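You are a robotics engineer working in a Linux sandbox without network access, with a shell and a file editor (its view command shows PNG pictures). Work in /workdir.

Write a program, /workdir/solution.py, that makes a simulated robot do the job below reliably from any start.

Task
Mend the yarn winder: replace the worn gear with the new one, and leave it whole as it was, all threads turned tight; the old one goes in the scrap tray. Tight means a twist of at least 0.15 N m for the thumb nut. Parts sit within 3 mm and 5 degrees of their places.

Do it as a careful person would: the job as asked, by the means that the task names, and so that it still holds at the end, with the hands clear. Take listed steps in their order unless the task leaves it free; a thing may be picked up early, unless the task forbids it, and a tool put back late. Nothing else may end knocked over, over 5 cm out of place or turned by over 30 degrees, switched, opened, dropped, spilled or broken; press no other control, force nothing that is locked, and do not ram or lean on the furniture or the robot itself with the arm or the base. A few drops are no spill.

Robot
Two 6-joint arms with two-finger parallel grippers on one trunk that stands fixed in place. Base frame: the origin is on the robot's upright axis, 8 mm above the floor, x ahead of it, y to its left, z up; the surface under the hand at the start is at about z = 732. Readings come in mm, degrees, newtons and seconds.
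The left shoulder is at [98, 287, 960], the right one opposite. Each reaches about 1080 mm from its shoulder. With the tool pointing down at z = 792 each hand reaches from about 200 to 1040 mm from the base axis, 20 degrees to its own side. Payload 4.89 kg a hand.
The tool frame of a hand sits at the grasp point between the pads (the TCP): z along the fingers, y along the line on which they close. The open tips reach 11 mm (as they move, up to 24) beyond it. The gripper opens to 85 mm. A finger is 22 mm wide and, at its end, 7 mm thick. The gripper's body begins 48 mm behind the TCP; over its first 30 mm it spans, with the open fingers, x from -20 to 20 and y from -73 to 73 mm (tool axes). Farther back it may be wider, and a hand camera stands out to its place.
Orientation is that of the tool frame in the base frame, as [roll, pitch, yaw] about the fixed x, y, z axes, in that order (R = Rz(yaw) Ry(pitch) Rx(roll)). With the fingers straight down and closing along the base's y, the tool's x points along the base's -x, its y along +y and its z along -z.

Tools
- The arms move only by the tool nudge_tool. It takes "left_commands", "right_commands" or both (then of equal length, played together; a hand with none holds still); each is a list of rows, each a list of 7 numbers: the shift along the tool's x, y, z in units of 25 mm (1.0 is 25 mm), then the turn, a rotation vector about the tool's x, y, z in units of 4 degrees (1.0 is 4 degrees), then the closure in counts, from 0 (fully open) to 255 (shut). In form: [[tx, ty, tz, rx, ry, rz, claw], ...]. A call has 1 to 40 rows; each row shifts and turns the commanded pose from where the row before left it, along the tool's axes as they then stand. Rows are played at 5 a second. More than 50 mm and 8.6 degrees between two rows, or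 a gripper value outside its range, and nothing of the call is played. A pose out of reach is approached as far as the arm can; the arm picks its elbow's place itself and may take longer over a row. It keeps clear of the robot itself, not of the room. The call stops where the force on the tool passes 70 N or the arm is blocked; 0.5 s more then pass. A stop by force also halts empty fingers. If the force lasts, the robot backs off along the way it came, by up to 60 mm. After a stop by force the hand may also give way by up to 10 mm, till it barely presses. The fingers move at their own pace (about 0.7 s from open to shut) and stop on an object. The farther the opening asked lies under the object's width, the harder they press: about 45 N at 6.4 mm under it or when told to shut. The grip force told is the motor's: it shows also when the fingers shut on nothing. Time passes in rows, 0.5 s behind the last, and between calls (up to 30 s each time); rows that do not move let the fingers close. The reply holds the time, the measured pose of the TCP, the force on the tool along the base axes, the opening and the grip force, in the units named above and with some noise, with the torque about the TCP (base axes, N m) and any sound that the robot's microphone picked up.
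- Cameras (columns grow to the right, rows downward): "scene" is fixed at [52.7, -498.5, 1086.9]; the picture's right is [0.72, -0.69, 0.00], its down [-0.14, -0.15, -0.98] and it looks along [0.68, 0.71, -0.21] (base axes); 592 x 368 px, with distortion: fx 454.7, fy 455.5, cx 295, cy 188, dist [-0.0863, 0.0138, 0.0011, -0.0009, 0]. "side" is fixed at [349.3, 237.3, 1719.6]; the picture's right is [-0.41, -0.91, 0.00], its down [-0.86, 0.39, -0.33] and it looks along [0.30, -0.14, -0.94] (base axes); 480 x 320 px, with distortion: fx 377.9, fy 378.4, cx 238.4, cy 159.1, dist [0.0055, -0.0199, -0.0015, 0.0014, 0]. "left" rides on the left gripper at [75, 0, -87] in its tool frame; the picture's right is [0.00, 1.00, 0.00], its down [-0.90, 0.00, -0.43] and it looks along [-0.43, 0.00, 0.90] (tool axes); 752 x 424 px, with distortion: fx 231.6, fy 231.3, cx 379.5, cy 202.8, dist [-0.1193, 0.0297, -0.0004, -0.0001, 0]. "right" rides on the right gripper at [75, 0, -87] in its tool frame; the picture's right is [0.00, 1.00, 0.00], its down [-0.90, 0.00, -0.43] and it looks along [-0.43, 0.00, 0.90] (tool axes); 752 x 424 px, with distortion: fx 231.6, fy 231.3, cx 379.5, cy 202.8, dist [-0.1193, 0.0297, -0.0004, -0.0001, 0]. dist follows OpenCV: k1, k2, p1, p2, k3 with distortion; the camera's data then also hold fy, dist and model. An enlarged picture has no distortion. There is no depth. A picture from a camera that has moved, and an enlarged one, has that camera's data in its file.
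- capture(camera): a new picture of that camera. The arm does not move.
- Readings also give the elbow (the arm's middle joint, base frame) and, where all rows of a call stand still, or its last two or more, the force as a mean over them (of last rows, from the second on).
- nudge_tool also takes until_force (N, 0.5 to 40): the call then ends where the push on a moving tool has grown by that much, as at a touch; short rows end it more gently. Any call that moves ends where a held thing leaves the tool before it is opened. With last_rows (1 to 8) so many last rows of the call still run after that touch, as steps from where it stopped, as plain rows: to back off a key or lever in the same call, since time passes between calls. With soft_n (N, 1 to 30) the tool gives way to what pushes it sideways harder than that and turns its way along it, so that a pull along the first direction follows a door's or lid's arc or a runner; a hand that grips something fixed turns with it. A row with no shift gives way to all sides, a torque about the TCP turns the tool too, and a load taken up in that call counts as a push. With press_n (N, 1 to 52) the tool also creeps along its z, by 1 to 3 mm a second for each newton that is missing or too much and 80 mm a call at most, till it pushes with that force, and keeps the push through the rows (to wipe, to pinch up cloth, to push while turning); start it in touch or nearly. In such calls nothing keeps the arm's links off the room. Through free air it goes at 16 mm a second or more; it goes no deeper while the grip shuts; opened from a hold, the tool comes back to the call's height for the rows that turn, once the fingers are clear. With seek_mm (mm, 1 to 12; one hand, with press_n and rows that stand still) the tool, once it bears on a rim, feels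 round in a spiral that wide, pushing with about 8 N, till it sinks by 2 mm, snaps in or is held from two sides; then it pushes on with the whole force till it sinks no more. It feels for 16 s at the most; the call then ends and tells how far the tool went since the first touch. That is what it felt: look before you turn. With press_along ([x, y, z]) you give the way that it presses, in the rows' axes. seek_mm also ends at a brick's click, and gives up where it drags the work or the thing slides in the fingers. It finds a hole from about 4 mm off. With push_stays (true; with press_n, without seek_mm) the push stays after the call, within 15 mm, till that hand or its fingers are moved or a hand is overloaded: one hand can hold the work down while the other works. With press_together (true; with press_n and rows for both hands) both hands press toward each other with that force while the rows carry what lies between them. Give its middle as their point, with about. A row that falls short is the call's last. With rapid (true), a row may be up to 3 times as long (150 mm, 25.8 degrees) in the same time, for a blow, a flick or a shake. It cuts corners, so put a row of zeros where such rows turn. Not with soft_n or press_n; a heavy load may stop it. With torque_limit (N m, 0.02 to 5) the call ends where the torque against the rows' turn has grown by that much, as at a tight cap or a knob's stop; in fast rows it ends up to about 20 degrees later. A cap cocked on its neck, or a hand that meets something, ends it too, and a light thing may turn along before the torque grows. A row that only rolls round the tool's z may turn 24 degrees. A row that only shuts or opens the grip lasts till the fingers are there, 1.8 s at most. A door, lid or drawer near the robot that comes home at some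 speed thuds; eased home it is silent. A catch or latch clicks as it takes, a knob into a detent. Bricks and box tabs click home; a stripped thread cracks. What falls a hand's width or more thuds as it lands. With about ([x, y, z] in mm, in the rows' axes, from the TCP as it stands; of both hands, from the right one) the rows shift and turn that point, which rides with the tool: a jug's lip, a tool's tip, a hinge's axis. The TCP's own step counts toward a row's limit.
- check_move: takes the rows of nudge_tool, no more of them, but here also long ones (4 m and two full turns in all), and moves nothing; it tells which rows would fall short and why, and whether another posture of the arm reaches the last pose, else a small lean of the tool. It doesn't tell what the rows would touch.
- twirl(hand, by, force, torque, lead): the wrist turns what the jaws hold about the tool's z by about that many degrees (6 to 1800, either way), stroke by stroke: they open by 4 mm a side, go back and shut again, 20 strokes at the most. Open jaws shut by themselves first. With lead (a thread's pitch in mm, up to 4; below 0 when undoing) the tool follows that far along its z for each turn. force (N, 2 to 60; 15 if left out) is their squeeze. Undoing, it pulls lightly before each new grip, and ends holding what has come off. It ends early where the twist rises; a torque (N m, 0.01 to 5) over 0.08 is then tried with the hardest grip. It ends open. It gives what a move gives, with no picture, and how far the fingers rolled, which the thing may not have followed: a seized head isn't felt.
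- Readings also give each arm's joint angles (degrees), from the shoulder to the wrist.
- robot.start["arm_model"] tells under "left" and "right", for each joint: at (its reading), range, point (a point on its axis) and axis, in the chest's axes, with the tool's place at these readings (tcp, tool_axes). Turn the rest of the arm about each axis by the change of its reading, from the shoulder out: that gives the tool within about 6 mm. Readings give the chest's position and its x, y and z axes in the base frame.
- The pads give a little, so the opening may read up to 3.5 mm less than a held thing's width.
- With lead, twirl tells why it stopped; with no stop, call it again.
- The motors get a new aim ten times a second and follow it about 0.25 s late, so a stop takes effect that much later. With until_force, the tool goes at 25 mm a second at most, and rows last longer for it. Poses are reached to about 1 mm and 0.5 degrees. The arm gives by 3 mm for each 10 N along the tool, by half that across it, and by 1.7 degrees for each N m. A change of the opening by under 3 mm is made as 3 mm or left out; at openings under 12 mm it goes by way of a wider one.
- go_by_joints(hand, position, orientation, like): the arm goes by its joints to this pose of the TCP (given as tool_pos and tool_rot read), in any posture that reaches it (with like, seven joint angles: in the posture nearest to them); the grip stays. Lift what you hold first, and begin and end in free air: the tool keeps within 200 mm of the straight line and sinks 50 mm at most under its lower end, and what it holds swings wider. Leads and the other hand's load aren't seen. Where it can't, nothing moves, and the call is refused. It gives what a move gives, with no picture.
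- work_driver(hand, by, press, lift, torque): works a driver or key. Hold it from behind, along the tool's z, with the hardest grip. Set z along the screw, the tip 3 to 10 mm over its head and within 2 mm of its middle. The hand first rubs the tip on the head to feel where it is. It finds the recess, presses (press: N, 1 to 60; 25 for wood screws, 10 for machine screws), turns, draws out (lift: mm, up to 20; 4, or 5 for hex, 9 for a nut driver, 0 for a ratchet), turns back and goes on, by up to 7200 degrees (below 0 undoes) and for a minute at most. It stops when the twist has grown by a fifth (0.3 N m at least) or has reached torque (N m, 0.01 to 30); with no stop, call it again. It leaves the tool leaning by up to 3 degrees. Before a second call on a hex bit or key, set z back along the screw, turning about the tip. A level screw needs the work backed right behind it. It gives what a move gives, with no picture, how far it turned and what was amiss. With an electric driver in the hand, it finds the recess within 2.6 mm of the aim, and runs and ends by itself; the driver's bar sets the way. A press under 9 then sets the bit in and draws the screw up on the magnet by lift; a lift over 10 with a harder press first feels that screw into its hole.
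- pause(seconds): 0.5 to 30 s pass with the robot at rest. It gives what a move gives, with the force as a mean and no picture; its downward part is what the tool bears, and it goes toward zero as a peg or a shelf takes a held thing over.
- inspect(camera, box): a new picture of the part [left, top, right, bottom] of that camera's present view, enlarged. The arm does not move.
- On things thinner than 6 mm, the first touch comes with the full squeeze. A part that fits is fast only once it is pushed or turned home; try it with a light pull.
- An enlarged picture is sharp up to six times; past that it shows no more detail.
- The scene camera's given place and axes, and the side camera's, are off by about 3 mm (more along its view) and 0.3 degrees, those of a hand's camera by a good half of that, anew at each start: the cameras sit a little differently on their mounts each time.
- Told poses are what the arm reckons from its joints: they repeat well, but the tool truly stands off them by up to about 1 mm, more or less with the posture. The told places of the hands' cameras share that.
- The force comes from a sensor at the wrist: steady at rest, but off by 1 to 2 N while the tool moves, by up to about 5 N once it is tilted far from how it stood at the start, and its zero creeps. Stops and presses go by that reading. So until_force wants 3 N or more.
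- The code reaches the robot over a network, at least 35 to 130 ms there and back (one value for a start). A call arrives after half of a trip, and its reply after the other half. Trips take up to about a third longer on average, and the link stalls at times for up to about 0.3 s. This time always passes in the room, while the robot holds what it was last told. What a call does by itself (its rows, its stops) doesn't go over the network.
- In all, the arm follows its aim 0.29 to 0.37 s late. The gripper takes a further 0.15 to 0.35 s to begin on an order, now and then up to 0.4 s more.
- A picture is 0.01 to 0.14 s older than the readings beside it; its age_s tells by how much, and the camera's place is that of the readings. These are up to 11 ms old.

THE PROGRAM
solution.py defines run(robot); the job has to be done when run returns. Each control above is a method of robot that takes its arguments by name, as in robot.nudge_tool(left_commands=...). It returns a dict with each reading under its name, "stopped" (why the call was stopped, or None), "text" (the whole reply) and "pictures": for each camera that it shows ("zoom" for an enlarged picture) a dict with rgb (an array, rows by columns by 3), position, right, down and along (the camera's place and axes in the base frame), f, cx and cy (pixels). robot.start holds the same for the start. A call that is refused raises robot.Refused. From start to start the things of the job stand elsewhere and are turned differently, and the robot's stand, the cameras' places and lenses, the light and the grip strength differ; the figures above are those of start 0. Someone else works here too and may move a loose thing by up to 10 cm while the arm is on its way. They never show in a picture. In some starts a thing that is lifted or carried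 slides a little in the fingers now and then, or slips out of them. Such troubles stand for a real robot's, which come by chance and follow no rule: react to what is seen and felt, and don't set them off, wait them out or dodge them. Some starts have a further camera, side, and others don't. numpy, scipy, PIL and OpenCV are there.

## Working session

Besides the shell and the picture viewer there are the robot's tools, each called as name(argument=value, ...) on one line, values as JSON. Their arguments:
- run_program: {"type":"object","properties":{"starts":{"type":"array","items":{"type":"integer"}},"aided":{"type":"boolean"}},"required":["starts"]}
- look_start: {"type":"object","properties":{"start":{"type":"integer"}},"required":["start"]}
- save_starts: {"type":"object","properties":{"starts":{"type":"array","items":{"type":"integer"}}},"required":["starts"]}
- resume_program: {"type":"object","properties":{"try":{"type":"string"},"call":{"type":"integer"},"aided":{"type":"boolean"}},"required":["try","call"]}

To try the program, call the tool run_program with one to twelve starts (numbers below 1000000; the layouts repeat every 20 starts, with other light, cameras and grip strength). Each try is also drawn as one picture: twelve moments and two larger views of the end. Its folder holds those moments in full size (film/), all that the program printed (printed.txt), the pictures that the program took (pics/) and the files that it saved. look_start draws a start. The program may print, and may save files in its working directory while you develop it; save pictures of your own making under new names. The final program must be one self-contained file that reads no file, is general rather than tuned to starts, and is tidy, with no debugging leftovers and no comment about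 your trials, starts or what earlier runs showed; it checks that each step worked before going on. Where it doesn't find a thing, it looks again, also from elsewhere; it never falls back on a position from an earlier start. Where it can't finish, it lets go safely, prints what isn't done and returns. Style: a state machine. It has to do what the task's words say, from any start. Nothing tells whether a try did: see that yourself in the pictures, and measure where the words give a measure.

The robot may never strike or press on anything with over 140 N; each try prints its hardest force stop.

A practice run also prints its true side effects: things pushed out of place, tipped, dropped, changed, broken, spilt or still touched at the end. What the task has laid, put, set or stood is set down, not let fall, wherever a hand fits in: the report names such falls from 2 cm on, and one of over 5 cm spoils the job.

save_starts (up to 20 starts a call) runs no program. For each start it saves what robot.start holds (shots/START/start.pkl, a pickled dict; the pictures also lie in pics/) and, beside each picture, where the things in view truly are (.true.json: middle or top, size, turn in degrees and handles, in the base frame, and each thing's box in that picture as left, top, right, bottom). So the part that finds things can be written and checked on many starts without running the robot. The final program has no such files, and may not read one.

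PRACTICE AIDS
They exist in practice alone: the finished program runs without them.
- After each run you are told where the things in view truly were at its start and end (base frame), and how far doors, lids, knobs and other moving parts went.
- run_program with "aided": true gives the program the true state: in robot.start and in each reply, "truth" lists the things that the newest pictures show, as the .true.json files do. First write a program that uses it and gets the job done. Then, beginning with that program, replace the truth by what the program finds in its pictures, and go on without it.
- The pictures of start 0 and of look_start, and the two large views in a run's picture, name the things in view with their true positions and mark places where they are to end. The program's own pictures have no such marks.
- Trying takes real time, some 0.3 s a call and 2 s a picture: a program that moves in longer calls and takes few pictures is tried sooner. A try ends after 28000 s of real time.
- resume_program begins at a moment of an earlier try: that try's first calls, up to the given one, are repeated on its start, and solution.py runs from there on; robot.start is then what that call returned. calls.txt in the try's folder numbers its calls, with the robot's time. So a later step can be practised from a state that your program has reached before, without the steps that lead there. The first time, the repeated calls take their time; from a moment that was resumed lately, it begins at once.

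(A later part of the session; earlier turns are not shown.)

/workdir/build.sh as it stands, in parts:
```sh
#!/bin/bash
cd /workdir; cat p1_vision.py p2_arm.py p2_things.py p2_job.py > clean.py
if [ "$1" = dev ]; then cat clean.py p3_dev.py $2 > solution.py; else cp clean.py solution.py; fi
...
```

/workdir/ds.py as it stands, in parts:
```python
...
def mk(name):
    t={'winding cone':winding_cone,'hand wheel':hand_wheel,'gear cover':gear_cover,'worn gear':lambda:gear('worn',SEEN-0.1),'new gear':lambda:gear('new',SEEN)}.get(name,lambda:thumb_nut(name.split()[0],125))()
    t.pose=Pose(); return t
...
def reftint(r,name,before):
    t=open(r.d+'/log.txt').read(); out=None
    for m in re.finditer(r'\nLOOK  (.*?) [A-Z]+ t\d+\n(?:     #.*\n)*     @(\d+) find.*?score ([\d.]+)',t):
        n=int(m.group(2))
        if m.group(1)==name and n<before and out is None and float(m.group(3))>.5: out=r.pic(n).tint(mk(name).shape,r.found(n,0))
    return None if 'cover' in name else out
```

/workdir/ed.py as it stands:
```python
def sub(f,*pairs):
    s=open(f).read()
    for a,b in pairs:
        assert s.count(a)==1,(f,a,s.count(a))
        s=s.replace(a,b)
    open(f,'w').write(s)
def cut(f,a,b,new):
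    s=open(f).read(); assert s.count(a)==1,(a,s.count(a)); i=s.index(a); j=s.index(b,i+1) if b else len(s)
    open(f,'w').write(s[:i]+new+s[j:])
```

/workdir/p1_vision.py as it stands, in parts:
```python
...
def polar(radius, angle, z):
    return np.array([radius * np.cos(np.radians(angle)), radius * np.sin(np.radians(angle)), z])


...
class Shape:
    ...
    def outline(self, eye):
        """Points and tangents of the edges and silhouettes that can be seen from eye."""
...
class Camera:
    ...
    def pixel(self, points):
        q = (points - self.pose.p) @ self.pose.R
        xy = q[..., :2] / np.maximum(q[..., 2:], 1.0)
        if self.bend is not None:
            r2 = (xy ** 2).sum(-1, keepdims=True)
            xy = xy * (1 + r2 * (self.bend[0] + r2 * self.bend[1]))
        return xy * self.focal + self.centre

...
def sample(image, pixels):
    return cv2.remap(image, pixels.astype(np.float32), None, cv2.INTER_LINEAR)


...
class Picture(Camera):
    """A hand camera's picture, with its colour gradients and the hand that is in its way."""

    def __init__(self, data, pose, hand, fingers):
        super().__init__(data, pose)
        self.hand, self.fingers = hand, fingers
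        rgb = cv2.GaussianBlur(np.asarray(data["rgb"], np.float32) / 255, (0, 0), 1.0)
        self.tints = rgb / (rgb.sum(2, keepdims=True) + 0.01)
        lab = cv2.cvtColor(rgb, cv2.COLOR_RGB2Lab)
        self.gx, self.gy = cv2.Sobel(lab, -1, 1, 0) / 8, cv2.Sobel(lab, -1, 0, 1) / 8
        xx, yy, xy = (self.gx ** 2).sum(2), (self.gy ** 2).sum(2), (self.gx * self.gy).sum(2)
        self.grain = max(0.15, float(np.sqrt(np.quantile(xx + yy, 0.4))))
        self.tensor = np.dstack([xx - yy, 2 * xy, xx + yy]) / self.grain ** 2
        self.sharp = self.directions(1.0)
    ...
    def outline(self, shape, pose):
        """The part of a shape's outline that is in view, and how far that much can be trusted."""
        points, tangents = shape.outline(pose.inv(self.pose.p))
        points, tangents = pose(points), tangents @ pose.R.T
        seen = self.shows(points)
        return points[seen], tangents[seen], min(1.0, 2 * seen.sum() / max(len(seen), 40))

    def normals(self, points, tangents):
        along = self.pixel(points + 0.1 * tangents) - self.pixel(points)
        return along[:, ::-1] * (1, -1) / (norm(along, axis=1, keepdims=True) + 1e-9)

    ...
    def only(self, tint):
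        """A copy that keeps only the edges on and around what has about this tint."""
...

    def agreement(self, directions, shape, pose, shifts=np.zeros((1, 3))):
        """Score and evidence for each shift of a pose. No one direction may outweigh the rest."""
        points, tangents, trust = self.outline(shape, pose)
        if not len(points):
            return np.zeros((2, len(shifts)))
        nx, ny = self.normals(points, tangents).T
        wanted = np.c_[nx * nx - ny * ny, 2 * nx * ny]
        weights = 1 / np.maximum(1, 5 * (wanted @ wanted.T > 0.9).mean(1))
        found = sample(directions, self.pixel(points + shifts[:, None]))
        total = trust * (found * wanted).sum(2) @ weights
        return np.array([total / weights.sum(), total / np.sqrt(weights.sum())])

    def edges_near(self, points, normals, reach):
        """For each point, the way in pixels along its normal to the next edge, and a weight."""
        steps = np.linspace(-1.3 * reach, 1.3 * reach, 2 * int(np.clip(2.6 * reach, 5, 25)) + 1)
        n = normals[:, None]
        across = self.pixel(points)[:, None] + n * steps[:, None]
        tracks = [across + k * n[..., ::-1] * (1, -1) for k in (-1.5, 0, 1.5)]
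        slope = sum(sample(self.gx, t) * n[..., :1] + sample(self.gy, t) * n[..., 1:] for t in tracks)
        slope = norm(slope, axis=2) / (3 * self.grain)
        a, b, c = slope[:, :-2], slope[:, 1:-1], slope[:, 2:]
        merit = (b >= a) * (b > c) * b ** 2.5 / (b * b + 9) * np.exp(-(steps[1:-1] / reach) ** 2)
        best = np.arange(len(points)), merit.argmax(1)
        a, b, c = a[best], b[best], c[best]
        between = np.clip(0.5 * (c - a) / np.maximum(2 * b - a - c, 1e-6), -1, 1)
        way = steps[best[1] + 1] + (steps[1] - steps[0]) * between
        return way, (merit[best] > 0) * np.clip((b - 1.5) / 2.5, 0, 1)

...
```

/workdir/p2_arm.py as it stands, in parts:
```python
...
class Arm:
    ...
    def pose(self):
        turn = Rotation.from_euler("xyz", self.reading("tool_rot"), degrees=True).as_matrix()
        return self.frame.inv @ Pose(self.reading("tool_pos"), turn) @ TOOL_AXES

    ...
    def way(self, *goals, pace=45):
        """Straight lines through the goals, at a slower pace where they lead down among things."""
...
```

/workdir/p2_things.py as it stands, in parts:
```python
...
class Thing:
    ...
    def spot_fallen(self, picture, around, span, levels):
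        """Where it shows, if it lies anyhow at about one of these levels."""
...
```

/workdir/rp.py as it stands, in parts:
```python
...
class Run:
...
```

```bash
cd /workdir && sed -n 520,630p p2_job.py; cat p3_dev.py p4_drop.py; cat ds.py g5.py g6.py g7.py g8.py rp.py ed.py lg.sh sh.sh
```

```text
            if not self.gripping:
                raise Trouble("the fingers lost it")
            thing.pose, back = thing.pose.raised(-PITCH * STROKE / 360), arm.rise(press)
            if arm.play(arm.roll(-STROKE, pitch=PITCH), torque_limit=0.1):
                break
        binds_early = thing.pose.z > thing.seat.z + 2
        return State.UNSCREW if binds_early else State.TIGHTEN

    def tighten(self):
        """Turn on in small steps until the twist has read well over tight several times."""
        arm, thing = self.arm, self.thing
        arm.play(self.swing_to(0.4) + arm.wait(3))
        unloaded, firm, thing.pose = arm.twist, 0, thing.seat
        arm.play(arm.jaws(0))
        for _ in range(32):
            arm.play(arm.roll(-3, pace=1.1))
            firm += arm.twist - unloaded > FIRM
            if firm == 4:
                thing.secured = True
                break
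        return State.LET_GO

    def let_go(self):
        """Ease off, open the fingers and draw them back over the thing."""
        arm, thing = self.arm, self.thing
        for _ in range(4):
            if abs(arm.push) > 8:
                arm.play(arm.rise(0.3 * arm.push))
        if self.hold is not None:
            pose, self.hold = arm.pose @ self.hold, None
            thing.pose = upright(pose.p, pose.yaw) if pose.tilt < 25 else pose
        top = arm.pose.inv(thing.pose(thing.shape.cloud))[:, 2].max()
        clear = arm.pose @ Pose(max(top + 36, 10) * UP)
        opening, self.grip = self.grip.width + 12, None
        arm.play(arm.jaws(opening) + arm.way(clear, pace=15))
        return State.LOOK

    # -------- states: ending

    def next_step(self):
        self.troubles = self.setbacks = 0
        if len(self.steps) == 1:
            return State.FINISH if self.checked else State.FINAL_CHECK
        self.steps.pop(0)
        return State.LOOK

    def final_check(self):
        """Look over the tray and the whole winder; what is in doubt gets its step once more."""
        self.checked, doubts = True, []
        self.find_tray()
        if not self.worn.spot(self.arm.look(self.tray.middle, 75), [self.tray.pose.raised(4)], 30):
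            doubts.append((self.worn, Aim.SCRAP))
        arm = self.choose_arm(np.zeros(3))
        arm.travel(arm.within_reach(TRAVEL_HEIGHT * UP))
        picture = arm.look(60 * UP, 98)
        for thing in self.things:
            if thing.fixing is not Fixing.LOOSE:
                fit = picture.fit(thing.shape, thing.seat, (2, 2, 1, 0, 0, thing.yaw_play))
                if fit.score < SEEN - 0.1 or norm(fit.pose.p - thing.seat.p) > 2.5:
                    doubts.append((thing, Aim.MOUNT))
        self.steps = doubts or self.steps
        return State.LOOK if doubts else State.FINISH

    def finish(self):
        self.arm.withdraw()
        print("The winder is mended, and the worn gear is in the scrap tray.")
        return State.DONE

    def recover(self):
        """Set a thing that is still held aside for a new grip, else get clear and look again."""
        arm, thing = self.arm, self.thing
        self.setbacks, self.leads = self.setbacks + 1, None
        arm.play(arm.wait(3))
        if self.new.pose is None:
            return State.SURVEY if self.arms[0].calibrated else State.FIND_WINDER
        if self.hold is None:
            return State.LET_GO if self.grip else State.LOOK
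        thing.pose = arm.pose @ self.hold
        if not self.laden:
            self.hold = None
            arm.play(arm.way(overhead(arm.pose)))
            if apart(thing.pose.p, thing.seat.p) > 3:
                return State.SEARCH
            thing.pose = thing.seat
            return State.LOOK
        if not thing.on_pin and self.bound_for is not Aim.ASIDE:
            self.bound_for = Aim.ASIDE
            return State.CARRY
        self.put_down_here()
        return State.LET_GO

    def put_down_here(self):
        arm = self.arm
        if arm.push < -5:
            arm.play(arm.rise(0.3 * arm.push))
        arm.play(arm.rise(-self.thing.bottom_at(arm.pose @ self.hold) - 5), until_force=6)

    def give_up(self):
        print("Not done: " + "; ".join(aim.value.format(thing.name) for thing, aim in self.steps))
        if self.laden:
            self.put_down_here()
        if self.grip:
            self.let_go()
        self.arm.withdraw()
        return State.DONE


def run(robot):
    Job(robot).run()


# ================= development tail (not part of the final program)
import pickle as _pk, traceback as _tb, time as _tm
_LOG = []; _N = [0]; _ARM = [None]
def _log(*a): _LOG.append(" ".join(str(x) for x in a))
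def _ps(q): return "None" if q is None else "(%.1f %.1f %.1f|%.1f %.1f %.1f)" % (*q.p, *rotvec(rotation(-q.yaw * UP) @ q.R)[:2], q.yaw)
class _Spy:
    def __init__(s, r): s.r = r; s.start = r.start; s.Refused = r.Refused; s.clock = 0
    def nudge_tool(s, **k):
        _N[0] += 1; r = s.r.nudge_tool(**k); s.clock = r["clock"]; return r
    def inspect(s, **k):
        _N[0] += 1; return s.r.inspect(**k)
_play = Arm.play
def _play2(s, rows, **g):
    try: return _play(s, rows, **g)
    finally:
        e = [l for l in s.reply["text"].split("\n") if not l.startswith(("left_", "right_", "chest", "clock", "stops so far")) and "joints allow" not in l]
        _log("     #%d %s t%.0f n%d" % (_N[0], s.side[0], s.reply["clock"], len(rows)), _ps(s.pose), "w%.1f" % s.width, "F", s.reading("force"), "T", s.twist, g or "", " | ".join(e).replace("; the commanded pose is now the measured one", "").replace(" hand): the force on the tool changed by as much as was asked; the commanded pose now lies on the row's line, as far along as the tool got", ") TOUCH")[:200])
Arm.play = _play2
_pinit = Picture.__init__; _PICS = {}
def _pinit2(s, data, pose, hand, fingers):
    _pinit(s, data, pose, hand, fingers); s.n = _N[0]
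    _PICS[s.n] = dict(data={k: v for k, v in data.items() if k != "rgb"}, pose=(pose.p, pose.R), hand=(hand.p, hand.R), w=2 * (abs(fingers.blocks[1][1][0]) + 1.5), finds=[])
Picture.__init__ = _pinit2
_find = Picture.find; _QUIET = [0]
def _find2(s, shape, guesses, span, play, step=1.0):
    t = _tm.process_time(); r = _find(s, shape, guesses, span, play, step)
    if not _QUIET[0]:
        _PICS[s.n]["finds"].append((len(shape.points), r[0][0].p, r[0][0].R, r[0][1]))
        _log("     @%d find pts%d g%d span%d cpu%.1f" % (s.n, len(shape.points), len(guesses), span, _tm.process_time() - t), _ps(r[0][0]), "score %.2f" % r[0][1], "other %.2f" % max([0] + [q[1] for q in r if apart(q[0].p, r[0][0].p) > 5]))
    return r
Picture.find = _find2
_sf = Thing.spot_fallen
def _sf2(s, pic, around, span, levels):
    t = _tm.process_time(); _QUIET[0] = 1
    try: r = _sf(s, pic, around, span, levels)
    finally: _QUIET[0] = 0
    _PICS[pic.n]["fallen"] = dict(name=s.name, around=np.array(around), span=span, levels=list(levels), yaw=s.pose.yaw, fits=[(f.pose.p, f.pose.R, f.score) for f in r])
    _log("     @%d fallen span%d cpu%.1f" % (pic.n, span, _tm.process_time() - t), *["[%s tilt %.0f s%.2f e%.1f]" % (" ".join("%.0f" % x for x in s.middle_at(f.pose)), f.pose.tilt, f.score, f.evidence) for f in r[:4]])
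    return r
Thing.spot_fallen = _sf2
def _wrap(name):
    f = getattr(Job, name)
    def g(s):
        _log("%s  %s %s t%.0f" % (name.upper(), s.thing.name, s.aim.name, s.robot.clock)); fr = s.arm.frame; a = s.arm
        try: return f(s)
        except Exception as e: _log("  !!TROUBLE", repr(e)); raise
        finally:
            if name == "align": _log("   hold", _ps(s.hold), "frame change", _ps(fr.inv @ a.frame))
            if name in ("find_winder", "final_check"): _log("   frames", [(_ps(a.frame), a.mount_error.round(2)) for a in s.arms])
    setattr(Job, name, g)
for _s in State:
    if _s is not State.DONE: _wrap(_s.name.lower())
def run(robot):
    spy = _Spy(robot)
    try: Job(spy).run()
    except Exception: _log(_tb.format_exc()); print(_tb.format_exc()[-600:])
    finally:
        print("t", spy.clock, "calls", _N[0]); open("log.txt", "w").write("\n".join(_LOG) + "\n"); _pk.dump(_PICS, open("pics.pkl", "wb"))

# ---- deliberate drops (development only)
import random as _rd
_P_DROP = {"winding cone": .3, "hand wheel": .35, "left thumb nut": .3, "right thumb nut": .3, "gear cover": .35, "worn gear": .6, "new gear": .8}
_P_LEAN = 0.35
_DROPPED = set(); _PENDING = [None]; _TRUE = [[]]
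def _insp(s, **k):
    _N[0] += 1; r = s.r.inspect(**k); _TRUE[0] = r.get("truth", []); return r
_Spy.inspect = _insp
_carry = Job.carry
def _carry2(s):
    if not _DROPPED: _rd.seed(int(np.asarray(s.robot.start["pictures"]["scene"]["rgb"]).sum()))
    key = (s.thing.name, s.aim)
    if key not in _DROPPED:
        _DROPPED.add(key)
        if _rd.random() < _P_DROP[s.thing.name]: _PENDING[0] = (_rd.uniform(0.1, 0.7), s.thing is not s.cover and _rd.random() < _P_LEAN)
    return _carry(s)
Job.carry = _carry2
_play3 = Arm.play
def _play4(s, rows, **g):
    if _PENDING[0] is not None:
        k = int(_PENDING[0][0] * len(rows)); lean = _PENDING[0][1]; _PENDING[0] = None
        c = 255 * (1 - min(85, s.width + 5) / 85)
        _log("  DROP at row", k, "lean", lean)
        if lean:
            _play3(s, rows[:k + 1]); q = s.pose
            try: _play3(s, s.way(q.raised(15), q.raised(15).turned(polar(_rd.uniform(20, 35), _rd.uniform(0, 360), 0), q.p)))
            except Trouble: pass
            try: _play3(s, s.jaws(min(85, s.width + 25)) + s.wait(3))
            finally: _play3(s, s.way(q.raised(45)) + s.jaws(0))
        else:
            rows = [r if i < k - 1 else r[:6] + [c] for i, r in enumerate(rows[:k + 2])]
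            try: _play3(s, rows + [[0, 0, 0, 0, 0, 0, c]])
            finally: _play3(s, s.rise(30, 15) + s.jaws(0))
        raise Trouble("drop")
    return _play3(s, rows, **g)
Arm.play = _play4
_search = Job.search; _SN = [0]
def _search2(s):
    if s.leads is None:
        _SN[0] = len(_PICS); _SN.append(s)
        _truth(s)
    return _search(s)
def _truth(s, fresh=True):
    out = []
    for t in (s.robot.r.capture(camera=s.arm.side).get("truth", []) if fresh else _TRUE[0]):
        if "centre" in t and t["name"] in s.thing.name:
            p = s.arm.frame.inv(t["centre"])
            if all(o is s.thing or o.pose is None or o.height != s.thing.height or apart(o.middle, p) > 8 for o in s.things):
                _log("  TRUTH", t["name"], p.round(1), "tilt", t.get("tilt"), "| believed", s.thing.middle.round(1), "tilt %.0f" % s.thing.pose.tilt); out.append(p)
                if not fresh and _PICS: _PICS[max(_PICS)]["truth"] = (s.thing.name, p, t.get("tilt"))
    return out
Job.search = _search2
_jlook = Job.look
def _jlook2(s):
    try: return _jlook(s)
    finally: _truth(s, False)
Job.look = _jlook2
_look = Arm.look
def _look2(s, point, span):
    if len(_SN) > 1 and _SN[-1].leads is not None and len(_PICS) - _SN[0] > 16:
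        _log("QUIT: search too long"); j = _SN.pop(); del _SN[1:]
        for p in _truth(j)[:1]:
            j.thing.pose = Pose(p - UP * j.thing.height / 2 + 15 * UP); j.hover(); _look(j.arm, p, j.thing.span * 1.3); _truth(j, False)
        raise SystemError("quit")
    return _look(s, point, span)
Arm.look = _look2
from rp import *
import re,glob
def mk(name):
    t={'winding cone':winding_cone,'hand wheel':hand_wheel,'gear cover':gear_cover,'worn gear':lambda:gear('worn',SEEN-0.1),'new gear':lambda:gear('new',SEEN)}.get(name,lambda:thumb_nut(name.split()[0],125))()
    t.pose=Pose(); return t
CLOSE=[];HIGH=[];RUNS={}
for d in sorted(glob.glob('runs/017_*')):
    r=RUNS[d[-3:]]=Run(d)
    for n,e in sorted(r.P.items()):
        if 'close' in e and 'truth' in e: CLOSE.append((d[-3:],n,*e['truth']))
        if 'high' in e: HIGH.append((d[-3:],n,*e['high'],e.get('truth')))
if __name__=='__main__':
    for s,r in RUNS.items():
        t=open(r.d+'/log.txt').read()
        print(s,end=': ')
        for m in re.finditer(r'DROP at row \d+ lean (\w+)(?:.*\n){1,12}?  TRUTH (\w+ \w+) (\[.*?\]) tilt (\d+)',t): print(m.group(2).split()[-1],'L' if m.group(1)=='True' else '-',m.group(4),end=' | ')
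        print()
    C=[c for c in CLOSE if c[4]>3]; seen=set(); ims=[];lab=[]
    for s,n,name,p,tilt in C:
        if (s,name) in seen: continue
        seen.add((s,name)); ims.append(RUNS[s].rgb(n)[:,130:-130]); lab.append(f'{s}/{n} {tilt}')
    print(len(CLOSE),len(ims)); mont(ims,7,'pics/v.png',0.42,lab)
def reftint(r,name,before):
    t=open(r.d+'/log.txt').read(); out=None
    for m in re.finditer(r'\nLOOK  (.*?) [A-Z]+ t\d+\n(?:     #.*\n)*     @(\d+) find.*?score ([\d.]+)',t):
        n=int(m.group(2))
        if m.group(1)==name and n<before and out is None and float(m.group(3))>.5: out=r.pic(n).tint(mk(name).shape,r.found(n,0))
    return None if 'cover' in name else out
# upright regression + tints: all LOOK pictures of runs 015
from ds import *
import collections
S=collections.defaultdict(list)
for d in sorted(glob.glob('runs/015_*'))+sorted(glob.glob('runs/013_*'))[:6]:
    if d.endswith('013_start16'): continue
    r=Run(d); t=open(d+'/log.txt').read(); ref={}
    for m in re.finditer(r'\n(LOOK|GRASP|ALIGN)  (.*?) [A-Z]+ t\d+\n(?:     #.*\n)*     @(\d+) find.*?score ([\d.]+)',t):
        st,name,n,sc=m.group(1),m.group(2),int(m.group(3)),float(m.group(4))
        if sc<0.42: continue
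        th=mk(name); pic=r.pic(n); p=r.found(n,0)
        s_,e=pic.agreement(pic.sharp,th.shape,p)[:,0]; ti=pic.tint(th.shape,p)
        ref.setdefault(name,ti); key=name.split()[-1] if 'nut' in name else name
        S[key,st].append((sc,s_,norm(ti-ref[name])))
for k,v in sorted(S.items()):
    v=np.array(v); print(k,len(v),'old',np.quantile(v[:,0],[0,.5,1]).round(2),'new',np.quantile(v[:,1],[0,.5,1]).round(2),'tint',np.quantile(v[:,2],[.5,.9,1]).round(3))
from ds import *
import time,sys
from multiprocessing import Pool
cv2.setNumThreads(1)
def one(c):
    s,n,name,p,tilt=c; r=RUNS[s]; th=mk(name); pic=r.pic(n); ti=reftint(r,name,n)
    if ti is not None and len(sys.argv)<2: pic=pic.only(ti)
    rng=np.random.default_rng(n); at=p+np.r_[rng.uniform(-8,8,2),0]
    z=max(0,p[2]-th.height/2) if tilt<30 else max(0,p[2]-20)
    th.least_score=0.2
    fits=th.spot_fallen(pic,at,20,np.unique(np.maximum(z+np.array([-12,0,12]),0)))
    ok=[f for f in fits if abs(f.pose.tilt-tilt)<7 and apart(th.middle_at(f.pose),p)<7]
    bad=[f for f in fits if abs(f.pose.tilt-tilt)>15 or apart(th.middle_at(f.pose),p)>12]
    good=bool(ok) and ok[0] is fits[0]
    d=lambda f:'t%3.0f s%.2f e%4.1f d%s'%(f.pose.tilt,f.score,f.evidence,(th.middle_at(f.pose)-p).round().astype(int))
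    return good,name.split()[-1],tilt,'%s %s/%d %s %d: %s | %s'%('ok ' if good else 'BAD',s,n,name,tilt,d(fits[0]) if fits else '-', (d(bad[0]) if bad else '') if good else (d(ok[0]) if ok else 'none')),fits[0].score if fits else 0
with Pool(2) as P: R=P.map(one,[c for c in CLOSE if c[4]>3])
for x in sorted(R,key=lambda x:x[1:3]): print(x[3])
print(sum(x[0] for x in R),len(R))
from ds import *
import time,sys
from multiprocessing import Pool
cv2.setNumThreads(1)
H=[h for h in HIGH if h[5] is None or h[5][2]>3]
for s in range(100,108):
    r=RUNS[str(s)]=Run(f'016_start{s}'); t=open(r.d+'/log.txt').read(); t=t[t.rindex('DROP at'):]
    n=int(re.search(r'@(\d+) fallen span115',t).group(1)); m=re.search(r'TRUTH .*? \[(.*?)\] tilt (\d+)',t); f=r.P[n]['fallen']
    H.append((str(s),n,f['name'],f['around'],f['yaw'],(0,np.array(m.group(1).split(),float),int(m.group(2)))))
def one(c):
    s,n,name,at,yaw,tr=c; r=RUNS[s]; th=mk(name); pic=r.pic(n); th.tint=reftint(r,name,n); th.pose=upright(at,yaw)
    at=at*(1,1,0); t0=time.process_time()
    fits=ranked(th.spot(pic,[Pose(at)],115)+th.spot_fallen(pic,at,115,RESTING_LEVELS))
    p,tilt=(tr[1],tr[2]) if tr else (np.zeros(3),-1)
    L=[]
    for f in fits:
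        if all(apart(th.middle_at(f.pose),th.middle_at(g.pose))>15 for g in L): L.append(f)
    d=lambda f:'t%3.0f s%.2f e%4.1f d%.0f'%(f.pose.tilt,f.score,f.evidence,apart(th.middle_at(f.pose),p))
    inside=tr is not None and np.abs(p-at)[:2].max()<115
    good=(bool(L) and apart(th.middle_at(L[0].pose),p)<20) if inside else not L or apart(th.middle_at(L[0].pose),p)<20
    return '%s %s %s/%d %s %d cpu%.0f: %s'%('ok ' if good else 'BAD','in ' if inside else 'out',s,n,name.split()[-1],tilt,time.process_time()-t0,' | '.join(map(d,L[:3])))
with Pool(2) as P: print('\n'.join(P.map(one,H,1)))
from ds import *
import sys
ims=[];L=[a.split('/') for a in sys.argv[2:]]
for s,n in L:
    r=Run(sys.argv[1]+'_start'+s); n=int(n); f=r.P[n].get('fallen'); im=r.rgb(n)
    if f and f['fits']: draw(r.pic(n),mk(f['name']).shape,Pose(*f['fits'][0][:2]),im,(0,0,255))
    ims.append(im)
mont(ims,2,'pics/v.png',0.85,L)
import pickle,glob,sys
import numpy as np, cv2
from PIL import Image
import importlib
from clean import *
class Run:
    def __init__(s,d):
        s.d=d if d.startswith('runs') else 'runs/'+d
        s.P=pickle.load(open(s.d+'/pics.pkl','rb'))
        fs=sorted(glob.glob(s.d+'/pics/*_zoom.png'),key=lambda f:int(f.split('/')[-1].split('_')[0]))
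        ks=sorted(s.P); fs=fs[-len(ks):] if len(fs)>=len(ks) else fs
        s.F=dict(zip(ks,fs))
    def rgb(s,n): return np.array(Image.open(s.F[n]).convert('RGB'))
    def pic(s,n):
        e=s.P[n]; d=dict(e['data'],rgb=s.rgb(n))
        return Picture(d,Pose(*e['pose']),Pose(*e['hand']),hand_shape(e['w']))
    def found(s,n,k=-1):
        f=s.P[n]['finds'][k]; return Pose(f[1],f[2])
def draw(pic,shape,pose,im,col=(0,255,0)):
    P,T,_=pic.outline(shape,pose)
    for u,v in pic.pixel(P): cv2.circle(im,(int(round(u*16)),int(round(v*16))),16,col,-1,cv2.LINE_AA,4)
    return im
def mont(ims,cols,out,sc=1.0,labels=None):
    ims=[cv2.resize(i,None,fx=sc,fy=sc,interpolation=cv2.INTER_AREA) for i in ims]
    h=max(i.shape[0] for i in ims);w=max(i.shape[1] for i in ims)
    M=np.zeros((h*((len(ims)+cols-1)//cols),w*cols,3),np.uint8)
    for k,i in enumerate(ims):
        if labels: cv2.putText(i,str(labels[k]),(4,14),0,0.45,(0,0,255),1,cv2.LINE_AA)
        M[k//cols*h:k//cols*h+i.shape[0],k%cols*w:k%cols*w+i.shape[1]]=i
    Image.fromarray(M).save(out)
def crop(r,n,shape,pose,ctr,R=95,S=4,draw_=True):
    pic=r.pic(n); im=r.rgb(n)
    c=pic.pixel(np.array(ctr,float)); x0,y0=int(c[0])-R,int(c[1])-R
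    im=cv2.copyMakeBorder(im,300,300,300,300,cv2.BORDER_CONSTANT)
    im=cv2.resize(im[y0+300:y0+300+2*R,x0+300:x0+300+2*R],None,fx=S,fy=S,interpolation=cv2.INTER_CUBIC)
    if draw_:
        P,T,_=pic.outline(shape,pose)
        for u,v in pic.pixel(P): cv2.circle(im,(int((u-x0+.5)*S),int((v-y0+.5)*S)),2,(0,0,255),-1)
    return im
if __name__=='__main__':
    r=Run(sys.argv[1]); ns=[int(x) for x in sys.argv[2:]]
    mont([r.rgb(n) for n in ns],2 if len(ns)<=4 else 3,'pics/v.png',0.85 if len(ns)<=4 else 0.6,ns)
def sub(f,*pairs):
    s=open(f).read()
    for a,b in pairs:
        assert s.count(a)==1,(f,a,s.count(a))
        s=s.replace(a,b)
    open(f,'w').write(s)
def cut(f,a,b,new):
    s=open(f).read(); assert s.count(a)==1,(a,s.count(a)); i=s.index(a); j=s.index(b,i+1) if b else len(s)
    open(f,'w').write(s[:i]+new+s[j:])
#!/bin/bash
# lg.sh RUN k n : show n lines after the k-th DROP (k<0: from the end)
f=runs/$1/log.txt; if [ $2 -lt 0 ]; then l=$(grep -n "DROP at" $f | tail $2 | head -1 | cut -d: -f1); else l=$(grep -n "DROP at" $f | sed -n $2p | cut -d: -f1); fi
tail -n +$l $f | grep -v "^     #" | head -$3 | cut -c1-200
#!/bin/bash
# sh.sh RUN PATTERN n : state lines from the first match on
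f=runs/$1/log.txt; l=$(grep -n "$2" $f | head -1 | cut -d: -f1)
tail -n +$l $f | grep -v "^     #" | grep -v "find pts80" | head -$3 | cut -c1-175
```

```bash
cd /workdir && for s in 106 107 109; do echo "== $s"; ./lg.sh 018_start$s -1 40; done
```

```text
== 106
  DROP at row 14 lean False
  !!TROUBLE Trouble('drop')
RECOVER  worn gear SCRAP t397
  TRUTH worn gear [182.4  56.1  15. ] tilt 133 | believed [257.6  80.2 192.1] tilt 0
SEARCH  worn gear SCRAP t399
     @156 find pts408 g4 span115 cpu0.7 (147.2 46.7 -0.0|-0.0 0.0 3.5) score 0.12 other 0.10
     @156 fallen span115 cpu22.7 [141 26 28 tilt 74 s0.44 e4.4] [140 26 28 tilt 74 s0.43 e4.3]
LOOK  worn gear SCRAP t401
     @158 find pts80 g18 span25 cpu0.2 (280.3 87.5 -0.4|0.0 0.0 -0.0) score 0.97 other 0.00
     @160 fallen span20 cpu10.5 [122 24 44 tilt 122 s0.38 e3.9] [123 38 21 tilt 122 s0.37 e3.8] [147 4 25 tilt 94 s0.34 e3.4] [147 10 25 tilt 94 s0.34 e3.4]
  TRUTH worn gear [182.4  56.1  15. ] tilt 133 | believed [122.3  23.8  43.8] tilt 122
LOOK  worn gear SCRAP t429
     @162 find pts80 g18 span25 cpu0.2 (280.4 87.5 -0.3|0.0 0.0 -0.0) score 0.98 other 0.00
     @164 fallen span20 cpu11.3 [117 17 60 tilt 120 s0.40 e4.0] [120 30 36 tilt 120 s0.38 e3.9] [148 12 41 tilt 81 s0.39 e3.8]
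  TRUTH worn gear [182.4  56.1  15. ] tilt 133 | believed [116.5  16.5  59.8] tilt 120
LOOK  worn gear SCRAP t445
     @166 find pts80 g18 span25 cpu0.2 (280.3 91.8 -0.2|0.0 0.0 -0.0) score 0.94 other 0.68
     @168 fallen span20 cpu12.1 [115 14 65 tilt 119 s0.40 e4.0] [129 -11 67 tilt 100 s0.42 e4.0] [116 18 58 tilt 119 s0.39 e4.0] [130 -6 58 tilt 100 s0.40 e3.9]
  TRUTH worn gear [182.4  56.1  15. ] tilt 133 | believed [115.   14.1  64.8] tilt 119
GRASP  worn gear SCRAP t462
     @171 find pts408 g4 span3 cpu0.2 (115.5 24.6 70.2|119.4 -0.9 -0.6) score 0.09 other 0.00
  !!TROUBLE Trouble('it is no longer between the fingers')
RECOVER  worn gear SCRAP t479
LET_GO  worn gear SCRAP t481
LOOK  worn gear SCRAP t482
     @175 find pts80 g18 span25 cpu0.2 (280.6 87.9 -0.2|0.0 0.0 -0.0) score 0.98 other 0.00
     @177 fallen span20 cpu13.0 [129 32 47 tilt 109 s0.39 e4.0] [131 27 62 tilt 109 s0.39 e3.9]
  TRUTH worn gear [182.4  56.1  15. ] tilt 133 | believed [128.7  32.3  47. ] tilt 109
LOOK  worn gear SCRAP t490
     @179 find pts80 g18 span25 cpu0.2 (280.6 87.5 -0.3|0.0 0.0 0.0) score 0.97 other 0.00
     @181 fallen span20 cpu12.9 [132 33 52 tilt 105 s0.39 e3.9] [146 20 51 tilt 76 s0.37 e3.8] [146 20 51 tilt 76 s0.37 e3.8]
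  TRUTH worn gear [182.4  56.1  15. ] tilt 133 | believed [132.1  33.3  51.8] tilt 105
GRASP  worn gear SCRAP t511
     @184 find pts408 g4 span3 cpu0.2 (134.3 47.9 55.0|105.0 10.9 2.8) score 0.05 other 0.00
  !!TROUBLE Trouble('it is no longer between the fingers')
RECOVER  worn gear SCRAP t530
LET_GO  worn gear SCRAP t532
LOOK  worn gear SCRAP t534
     @188 find pts80 g18 span25 cpu0.2 (280.3 87.7 -0.4|0.0 0.0 -0.0) score 0.98 other 0.00
     @190 fallen span20 cpu12.3 [118 20 65 tilt 111 s0.40 e4.1]
== 107
  DROP at row 15 lean False
  !!TROUBLE Trouble('drop')
RECOVER  worn gear SCRAP t449
  TRUTH worn gear [522.7  86.1  12.4] tilt 0 | believed [279.1  85.8 194.9] tilt 0
SEARCH  worn gear SCRAP t451
     @164 find pts408 g4 span115 cpu0.3 (164.0 -7.1 0.0|-0.0 -0.0 -3.4) score 0.04 other 0.03
     @164 fallen span115 cpu15.0 [174 16 37 tilt 109 s0.33 e3.3]
LOOK  worn gear SCRAP t452
     @166 find pts80 g18 span25 cpu0.2 (279.6 90.8 -0.4|-0.0 0.0 -0.0) score 0.94 other 0.00
     @168 fallen span20 cpu12.9
  TRUTH worn gear [522.7  86.1  12.4] tilt 0 | believed [174.   16.1  36.7] tilt 109
SEARCH  worn gear SCRAP t472
     @170 find pts408 g4 span115 cpu1.3 (145.4 44.2 -0.0|0.0 -0.0 0.0) score 0.10 other 0.08
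     @170 fallen span115 cpu43.5 [125 -44 26 tilt 91 s0.39 e3.9] [125 -68 36 tilt 89 s0.35 e3.5] [170 -27 23 tilt 109 s0.33 e3.4]
LOOK  worn gear SCRAP t488
     @172 find pts80 g18 span25 cpu0.2 (279.8 90.5 -0.4|-0.0 0.0 -0.0) score 0.95 other 0.00
     @174 fallen span20 cpu11.8 [125 -46 26 tilt 86 s0.35 e3.5] [105 -46 26 tilt 86 s0.33 e3.3]
  TRUTH worn gear [522.7  86.1  12.4] tilt 0 | believed [124.8 -45.5  26.4] tilt 86
GRASP  worn gear SCRAP t524
     @177 find pts408 g4 span3 cpu0.2 (121.2 -59.0 25.6|85.7 0.6 -179.9) score 0.29 other 0.00
  !!TROUBLE Trouble('the fingers shut to 0 mm')
RECOVER  worn gear SCRAP t548
LET_GO  worn gear SCRAP t550
LOOK  worn gear SCRAP t552
     @185 find pts80 g18 span25 cpu0.2 (279.5 88.5 -0.3|-0.0 0.0 -0.0) score 0.94 other 0.00
     @187 fallen span20 cpu12.1 [133 -31 21 tilt 121 s0.37 e3.8] [133 -31 21 tilt 121 s0.37 e3.8] [145 -31 28 tilt 59 s0.34 e3.4]
  TRUTH worn gear [522.7  86.1  12.4] tilt 0 | believed [133.1 -31.   20.8] tilt 121
LOOK  worn gear SCRAP t560
     @189 find pts80 g18 span25 cpu0.2 (279.7 90.7 -0.6|0.0 0.0 -0.0) score 0.95 other 0.00
     @191 fallen span20 cpu10.8 [133 -30 21 tilt 119 s0.38 e3.9] [133 -30 21 tilt 119 s0.38 e3.9] [116 -44 26 tilt 90 s0.38 e3.8] [116 -44 26 tilt 90 s0.37 e3.8]
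  TRUTH worn gear [522.7  86.1  12.4] tilt 0 | believed [133.4 -30.4  21.5] tilt 119
GRASP  worn gear SCRAP t580
MAKE_ROOM  worn gear SCRAP t580
  !!TROUBLE Trouble('there is no room for the hand')
RECOVER  worn gear SCRAP t580
LOOK  worn gear SCRAP t593
     @194 find pts80 g18 span25 cpu0.2 (279.6 90.3 -0.6|0.0 0.0 0.1) score 0.94 other 0.00
     @196 fallen span20 cpu11.3 [136 -18 36 tilt 95 s0.38 e3.9] [150 -8 37 tilt 85 s0.38 e3.5]
  TRUTH worn gear [522.7  86.1  12.4] tilt 0 | believed [135.8 -17.6  36.3] tilt 95
LOOK  worn gear SCRAP t600
== 109
  DROP at row 7 lean False
  !!TROUBLE Trouble('drop')
RECOVER  new gear MOUNT t449
  TRUTH new gear [ 24.4 -89.1  15.6] tilt 133 | believed [ 14.4 -44.7 139. ] tilt 0
SEARCH  new gear MOUNT t452
     @180 find pts408 g4 span115 cpu1.4 (-57.3 5.6 0.0|-0.0 0.0 -7.3) score 0.16 other 0.15
     @180 fallen span115 cpu50.3
     @182 find pts408 g4 span115 cpu1.4 (25.2 -98.5 -0.0|0.0 -0.0 -8.3) score 0.12 other 0.12
     @182 fallen span115 cpu48.9 [-178 -146 41 tilt 121 s0.54 e5.3] [-88 -184 27 tilt 82 s0.47 e4.8] [-88 -184 27 tilt 82 s0.46 e4.6]
LOOK  new gear MOUNT t485
     @184 fallen span20 cpu11.5 [-188 -154 34 tilt 98 s0.47 e4.8] [-188 -154 33 tilt 98 s0.46 e4.7]
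  TRUTH new gear [ 24.4 -89.1  15.6] tilt 133 | believed [-187.8 -154.2   33.9] tilt 98
LOOK  new gear MOUNT t518
     @186 fallen span20 cpu11.6 [-201 -154 31 tilt 89 s0.49 e4.9] [-187 -153 30 tilt 91 s0.49 e4.9]
  TRUTH new gear [ 24.4 -89.1  15.6] tilt 133 | believed [-201.1 -153.8   30.6] tilt 89
LOOK  new gear MOUNT t531
     @188 fallen span20 cpu11.7 [-201 -151 25 tilt 94 s0.49 e5.0] [-187 -151 26 tilt 86 s0.50 e4.9]
  TRUTH new gear [ 24.4 -89.1  15.6] tilt 133 | believed [-201.4 -150.9   25.4] tilt 94
GRASP  new gear MOUNT t544
MAKE_ROOM  new gear MOUNT t544
LOOK  gear cover ASIDE t544
     @190 find pts248 g72 span20 cpu1.2 (-194.8 -149.6 0.3|-0.0 -0.0 -0.2) score 0.74 other 0.00
  TRUTH gear cover [-194.9 -150.    14.6] tilt 0 | believed [-194.8 -149.6   14.3] tilt 0
GRASP  gear cover ASIDE t559
MAKE_ROOM  gear cover ASIDE t559
  !!TROUBLE Trouble('there is no room for the hand')
RECOVER  gear cover ASIDE t559
LET_GO  gear cover ASIDE t561
LOOK  gear cover ASIDE t563
     @194 find pts248 g72 span20 cpu1.2 (-195.1 -149.9 0.3|-0.0 -0.0 -0.3) score 0.72 other 0.00
  TRUTH gear cover [-194.9 -150.    14.6] tilt 0 | believed [-195.1 -149.9   14.3] tilt 0
GRASP  gear cover ASIDE t569
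MAKE_ROOM  gear cover ASIDE t569
  !!TROUBLE Trouble('there is no room for the hand')
RECOVER  gear cover ASIDE t569
LOOK  gear cover ASIDE t572
     @197 find pts248 g72 span20 cpu1.2 (-194.9 -149.9 0.3|0.0 -0.0 -0.3) score 0.71 other 0.00
  TRUTH gear cover [-194.9 -150.    14.6] tilt 0 | believed [-194.9 -149.9   14.3] tilt 0
GRASP  gear cover ASIDE t579
MAKE_ROOM  gear cover ASIDE t579
```

```bash
cd /workdir && mkdir -p v3 && cp p1_vision.py p2_arm.py p2_things.py p2_job.py v3/ && export OMP_NUM_THREADS=1 OPENBLAS_NUM_THREADS=1 && python3 - <<'E'
from ed import *
cut('p1_vision.py','    def agreement(self','    def edges_near','''    def agreement(self, directions, shape, pose, shifts=np.zeros((1, 3))):
        """Score and evidence for each shift of a pose, by the outline's weakest direction."""
        points, tangents, trust = self.outline(shape, pose)
        if not len(points):
            return np.zeros((2, len(shifts)))
        nx, ny = self.normals(points, tangents).T
        wanted = np.c_[nx * nx - ny * ny, 2 * nx * ny]
        rarity = 1 / np.maximum(1, 5 * (wanted @ wanted.T > 0.9).mean(1, keepdims=True))
        weights = rarity * (1.01 + wanted @ self.FAN.T) ** 2
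        found = (sample(directions, self.pixel(points + shifts[:, None])) * wanted).sum(2)
        score = trust * (found @ weights / weights.sum(0)).min(1)
        return np.array([score, score * np.sqrt(rarity.sum())])

''')
sub('p1_vision.py',('''the hand that is in its way."""

''','''the hand that is in its way."""

    FAN = np.array([polar(1, angle, 0)[:2] for angle in range(0, 360, 45)])

'''))
E
./build.sh dev p4_drop.py
cat > g9.py <<'E'
from ds import *
from multiprocessing import Pool
cv2.setNumThreads(1)
L=[('106',n) for n in (160,168,181)]+[('107',n) for n in (174,187,196)]+[('109',n) for n in (184,188)]
def one(c):
    s,n=c; r=Run('018_start'+s); f=r.P[n]['fallen']; th=mk(f['name']); th.least_score=0.1
    pic=r.pic(n).only(reftint(r,f['name'],n))
    fits=th.spot_fallen(pic,f['around'],20,f['levels'])
    return '%s/%d old %.2f new '%(s,n,f['fits'][0][2])+' | '.join('t%3.0f s%.2f e%4.1f'%(q.pose.tilt,q.score,q.evidence) for q in fits[:3])
with Pool(2) as P: print('\n'.join(P.map(one,L,1)))
E
time python3 g9.py; time python3 g5.py; time python3 g6.py
```

```text
1593 solution.py
106/160 old 0.38 new t122 s0.18 e 1.8 | t 91 s0.15 e 1.5 | t 94 s0.13 e 1.3
106/168 old 0.40 new 
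106/181 old 0.39 new t104 s0.16 e 1.8 | t 76 s0.17 e 1.7
107/174 old 0.35 new t 86 s0.14 e 1.4 | t 86 s0.13 e 1.3
107/187 old 0.37 new t121 s0.18 e 1.9 | t121 s0.18 e 1.9 | t 84 s0.14 e 1.4
107/196 old 0.38 new t 95 s0.16 e 1.7 | t107 s0.14 e 1.5 | t 51 s0.10 e 1.4
109/184 old 0.47 new t 94 s0.20 e 2.0 | t122 s0.19 e 1.9 | t 98 s0.18 e 1.9
109/188 old 0.49 new t126 s0.20 e 2.0 | t 90 s0.18 e 1.8 | t126 s0.16 e 1.6
('gear cover', 'ALIGN') 18 old [0.6  0.76 0.84] new [0.42 0.67 0.76] tint [0.012 0.015 0.058]
('gear cover', 'GRASP') 19 old [0.53 0.79 0.87] new [0.38 0.69 0.79] tint [0.006 0.016 0.053]
('gear cover', 'LOOK') 37 old [0.5  0.79 0.87] new [0.37 0.72 0.8 ] tint [0.006 0.016 0.056]
('hand wheel', 'ALIGN') 18 old [0.68 0.84 0.89] new [0.64 0.81 0.86] tint [0.013 0.022 0.051]
('hand wheel', 'GRASP') 18 old [0.69 0.83 0.91] new [0.67 0.8  0.88] tint [0.01  0.017 0.048]
('hand wheel', 'LOOK') 36 old [0.62 0.82 0.9 ] new [0.59 0.77 0.87] tint [0.001 0.004 0.058]
('new gear', 'ALIGN') 9 old [0.62 0.76 0.82] new [0.57 0.71 0.79] tint [0.007 0.013 0.025]
('new gear', 'GRASP') 9 old [0.64 0.81 0.84] new [0.61 0.75 0.81] tint [0.005 0.012 0.026]
('new gear', 'LOOK') 18 old [0.8  0.89 0.93] new [-0.05  0.82  0.87] tint [0.001 0.004 0.033]
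('nut', 'ALIGN') 36 old [0.6  0.69 0.73] new [0.51 0.62 0.69] tint [0.003 0.01  0.052]
('nut', 'GRASP') 54 old [0.71 0.77 0.81] new [0.65 0.73 0.79] tint [0.003 0.008 0.055]
('nut', 'LOOK') 90 old [0.53 0.81 0.85] new [0.44 0.76 0.81] tint [0.002 0.007 0.055]
('winding cone', 'ALIGN') 18 old [0.68 0.8  0.85] new [0.67 0.76 0.82] tint [0.003 0.007 0.008]
('winding cone', 'GRASP') 18 old [0.77 0.84 0.87] new [0.73 0.8  0.84] tint [0.005 0.007 0.008]
('winding cone', 'LOOK') 36 old [0.77 0.86 0.92] new [0.75 0.83 0.89] tint [0.003 0.007 0.011]
('worn gear', 'ALIGN') 9 old [0.51 0.57 0.61] new [0.43 0.46 0.49] tint [0.008 0.013 0.015]
('worn gear', 'GRASP') 9 old [0.51 0.57 0.6 ] new [0.42 0.46 0.47] tint [0.006 0.01  0.01 ]
('worn gear', 'LOOK') 18 old [0.61 0.64 0.7 ] new [0.42 0.46 0.51] tint [0.002 0.014 0.015]
ok  108/36 winding cone 99: t 99 s0.61 e 5.7 d[ 1  0 -1] | 
ok  108/38 winding cone 99: t100 s0.74 e 7.7 d[ 1 -1  0] | 
ok  110/37 winding cone 99: t 99 s0.69 e 6.0 d[0 0 0] | t 28 s0.26 e 3.2 d[-19  -9  29]
ok  110/39 winding cone 99: t100 s0.83 e 8.8 d[-1  0  1] | 
ok  111/36 winding cone 99: t 99 s0.69 e 6.3 d[ 1 -1  0] | t 25 s0.24 e 2.9 d[-20  -7  29]
ok  111/38 winding cone 99: t 99 s0.72 e 6.8 d[ 1 -1  0] | t 32 s0.35 e 4.0 d[-1  1 43]
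ok  112/44 winding cone 99: t 96 s0.33 e 3.1 d[ 1 -6 12] | t 81 s0.27 e 2.3 d[ 0 -3 13]
ok  112/46 winding cone 99: t103 s0.59 e 4.9 d[-3  1 10] | 
BAD 113/34 winding cone 99: t108 s0.65 e 5.6 d[-1 -1  6] | none
ok  113/36 winding cone 99: t100 s0.82 e 8.7 d[0 0 1] | t 17 s0.24 e 2.6 d[-4 -1 28]
ok  114/35 winding cone 99: t100 s0.84 e 8.9 d[0 0 0] | 
ok  114/37 winding cone 99: t 99 s0.75 e 6.8 d[ 0  1 -1] | t 29 s0.20 e 2.2 d[ -2 -17  36]
ok  115/36 winding cone 99: t100 s0.76 e 8.2 d[1 0 0] | t 73 s0.24 e 2.4 d[  1 -12  17]
ok  115/38 winding cone 99: t 99 s0.72 e 6.0 d[1 0 0] | t 25 s0.25 e 3.0 d[  7 -22  29]
ok  116/30 winding cone 99: t100 s0.83 e 8.9 d[0 0 0] | t 82 s0.53 e 4.6 d[  0 -11  11]
ok  116/32 winding cone 99: t 99 s0.81 e 6.7 d[ 0  0 -1] | t 21 s0.27 e 3.2 d[ -8 -21  28]
ok  117/49 winding cone 99: t100 s0.67 e 6.4 d[0 0 2] | t 73 s0.23 e 2.4 d[ 5 -7 18]
ok  117/51 winding cone 99: t 99 s0.60 e 5.6 d[0 1 1] | t 27 s0.21 e 2.2 d[-12  -3  30]
ok  118/34 winding cone 99: t 99 s0.63 e 6.0 d[0 0 0] | t 34 s0.28 e 3.5 d[-5 15 29]
ok  118/36 winding cone 99: t 99 s0.67 e 6.5 d[0 0 0] | 
ok  117/152 gear cover 5: t  5 s0.60 e 7.0 d[0 0 2] | 
ok  117/154 gear cover 5: t  6 s0.60 e 6.4 d[0 0 2] | 
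ok  111/141 gear cover 12: t 12 s0.72 e 7.7 d[0 0 1] | 
ok  111/143 gear cover 12: t 12 s0.70 e 7.0 d[0 0 0] | 
ok  114/132 gear cover 16: t 16 s0.56 e 5.7 d[ 0 -1  0] | 
ok  114/134 gear cover 16: t 16 s0.55 e 5.4 d[ 1 -1  1] | t 15 s0.22 e 2.4 d[-16 -11  27]
ok  113/200 gear cover 18: t 19 s0.66 e 6.6 d[0 0 0] | 
ok  113/202 gear cover 18: t 19 s0.68 e 6.6 d[-1  1 -1] | 
ok  116/169 new gear 20: t 20 s0.83 e12.8 d[0 0 0] | t142 s0.29 e 3.9 d[4 0 3]
ok  116/171 new gear 20: t 20 s0.73 e11.4 d[-1  0  0] | t160 s0.69 e 9.4 d[  3   4 -13]
ok  115/153 worn gear 54: t 54 s0.44 e 6.5 d[ 0 -2  3] | t 32 s0.21 e 3.3 d[ 2  0 -1]
ok  115/155 worn gear 54: t 60 s0.32 e 3.7 d[ 0 -2  3] | 
ok  117/171 worn gear 103: t100 s0.50 e 5.1 d[-1  0  1] | t 80 s0.43 e 4.3 d[12  3  3]
ok  117/173 worn gear 103: t103 s0.31 e 4.0 d[0 1 1] | 
ok  113/150 worn gear 133: t133 s0.45 e 6.2 d[ 0 -1  2] | 
ok  113/152 worn gear 133: t133 s0.45 e 6.0 d[-2 -1  2] | t 48 s0.21 e 2.8 d[ 6  5 12]
ok  115/176 new gear 133: t133 s0.61 e 8.5 d[ 0 -1  2] | t 47 s0.35 e 4.9 d[-8  5 12]
ok  111/180 new gear 174: t174 s0.90 e12.2 d[0 1 0] | t  6 s0.56 e 8.8 d[-1  2 15]
ok  111/182 new gear 174: t174 s0.85 e11.5 d[0 1 0] | t 29 s0.33 e 4.9 d[ 0  0 10]
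ok  112/163 worn gear 180: t180 s0.54 e 7.4 d[0 1 1] | t149 s0.39 e 5.3 d[-1  4 11]
BAD 112/165 worn gear 180: t133 s0.32 e 4.4 d[-2  1 21] | none
ok  112/73 right thumb nut 22: t 22 s0.69 e 7.0 d[1 0 1] | t151 s0.31 e 3.9 d[ 2 -2  8]
ok  112/75 right thumb nut 22: t 29 s0.65 e 6.7 d[-2  2 -6] | t149 s0.36 e 4.4 d[-1  2 -4]
ok  108/66 right thumb nut 90: t 94 s0.43 e 5.1 d[-1  0  0] | t 30 s0.34 e 3.6 d[ 0  2 -2]
ok  108/68 right thumb nut 90: t 94 s0.40 e 4.6 d[ 0 -1  0] | t 21 s0.28 e 2.9 d[-4  2 12]
ok  114/65 right thumb nut 90: t 90 s0.49 e 5.8 d[ 0  0 -1] | t 18 s0.43 e 4.5 d[ 0  1 -4]
ok  114/67 right thumb nut 90: t 86 s0.41 e 3.6 d[-6 -2 10] | t 36 s0.28 e 2.9 d[-2 -3  4]
ok  116/63 right thumb nut 90: t 90 s0.49 e 5.7 d[ 0  1 -1] | t 60 s0.35 e 3.6 d[ 1  4 -2]
ok  116/65 right thumb nut 90: t 93 s0.52 e 5.8 d[0 0 0] | t 22 s0.29 e 3.0 d[-5  2 13]
ok  111/68 right thumb nut 180: t179 s0.59 e 7.2 d[0 0 0] | t 12 s0.62 e 6.2 d[-1 -4  2]
BAD 111/70 right thumb nut 180: t162 s0.56 e 7.0 d[-2  0  3] | none
ok  114/114 left thumb nut 180: t180 s0.54 e 6.6 d[0 0 0] | t 10 s0.50 e 5.1 d[ 0 -3  1]
ok  114/116 left thumb nut 180: t178 s0.54 e 6.5 d[1 0 0] | t164 s0.41 e 5.0 d[1 1 3]
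ok  115/112 left thumb nut 180: t179 s0.63 e 7.6 d[1 0 0] | t 13 s0.60 e 6.1 d[ 1 -4  2]
ok  115/114 left thumb nut 180: t179 s0.60 e 7.2 d[0 0 0] | t150 s0.48 e 5.9 d[ 4 -1  5]
ok  117/134 left thumb nut 180: t180 s0.63 e 7.6 d[0 0 0] | t 11 s0.57 e 5.8 d[-1 -4  2]
ok  117/136 left thumb nut 180: t179 s0.56 e 6.8 d[-1  0  0] | t  9 s0.63 e 6.3 d[ 2 -2  1]
ok  108/86 hand wheel 17: t 17 s0.72 e 9.6 d[0 0 0] | t164 s0.61 e 5.9 d[ -7   4 -29]
ok  108/88 hand wheel 17: t 17 s0.57 e 7.4 d[1 0 0] | t 48 s0.25 e 3.4 d[-16   4  -5]
ok  114/85 hand wheel 56: t 56 s0.55 e 7.1 d[0 0 0] | t  2 s0.35 e 4.7 d[ 0 14  8]
ok  114/87 hand wheel 56: t 56 s0.58 e 6.9 d[0 0 0] | t123 s0.36 e 3.6 d[ -2  22 -10]
ok  116/82 hand wheel 126: t127 s0.86 e 8.7 d[ 0  1 -2] | t 54 s0.36 e 4.2 d[ 5 -7 16]
ok  116/84 hand wheel 126: t126 s0.93 e 9.0 d[ 1  1 -1] | t  2 s0.41 e 5.5 d[-6 -2 24]
60 63
real	0m42.675s
user	1m22.167s
sys	0m0.136s

real	0m19.262s
user	0m18.515s
sys	0m0.177s

real	3m30.551s
user	6m47.186s
sys	0m0.336s
```

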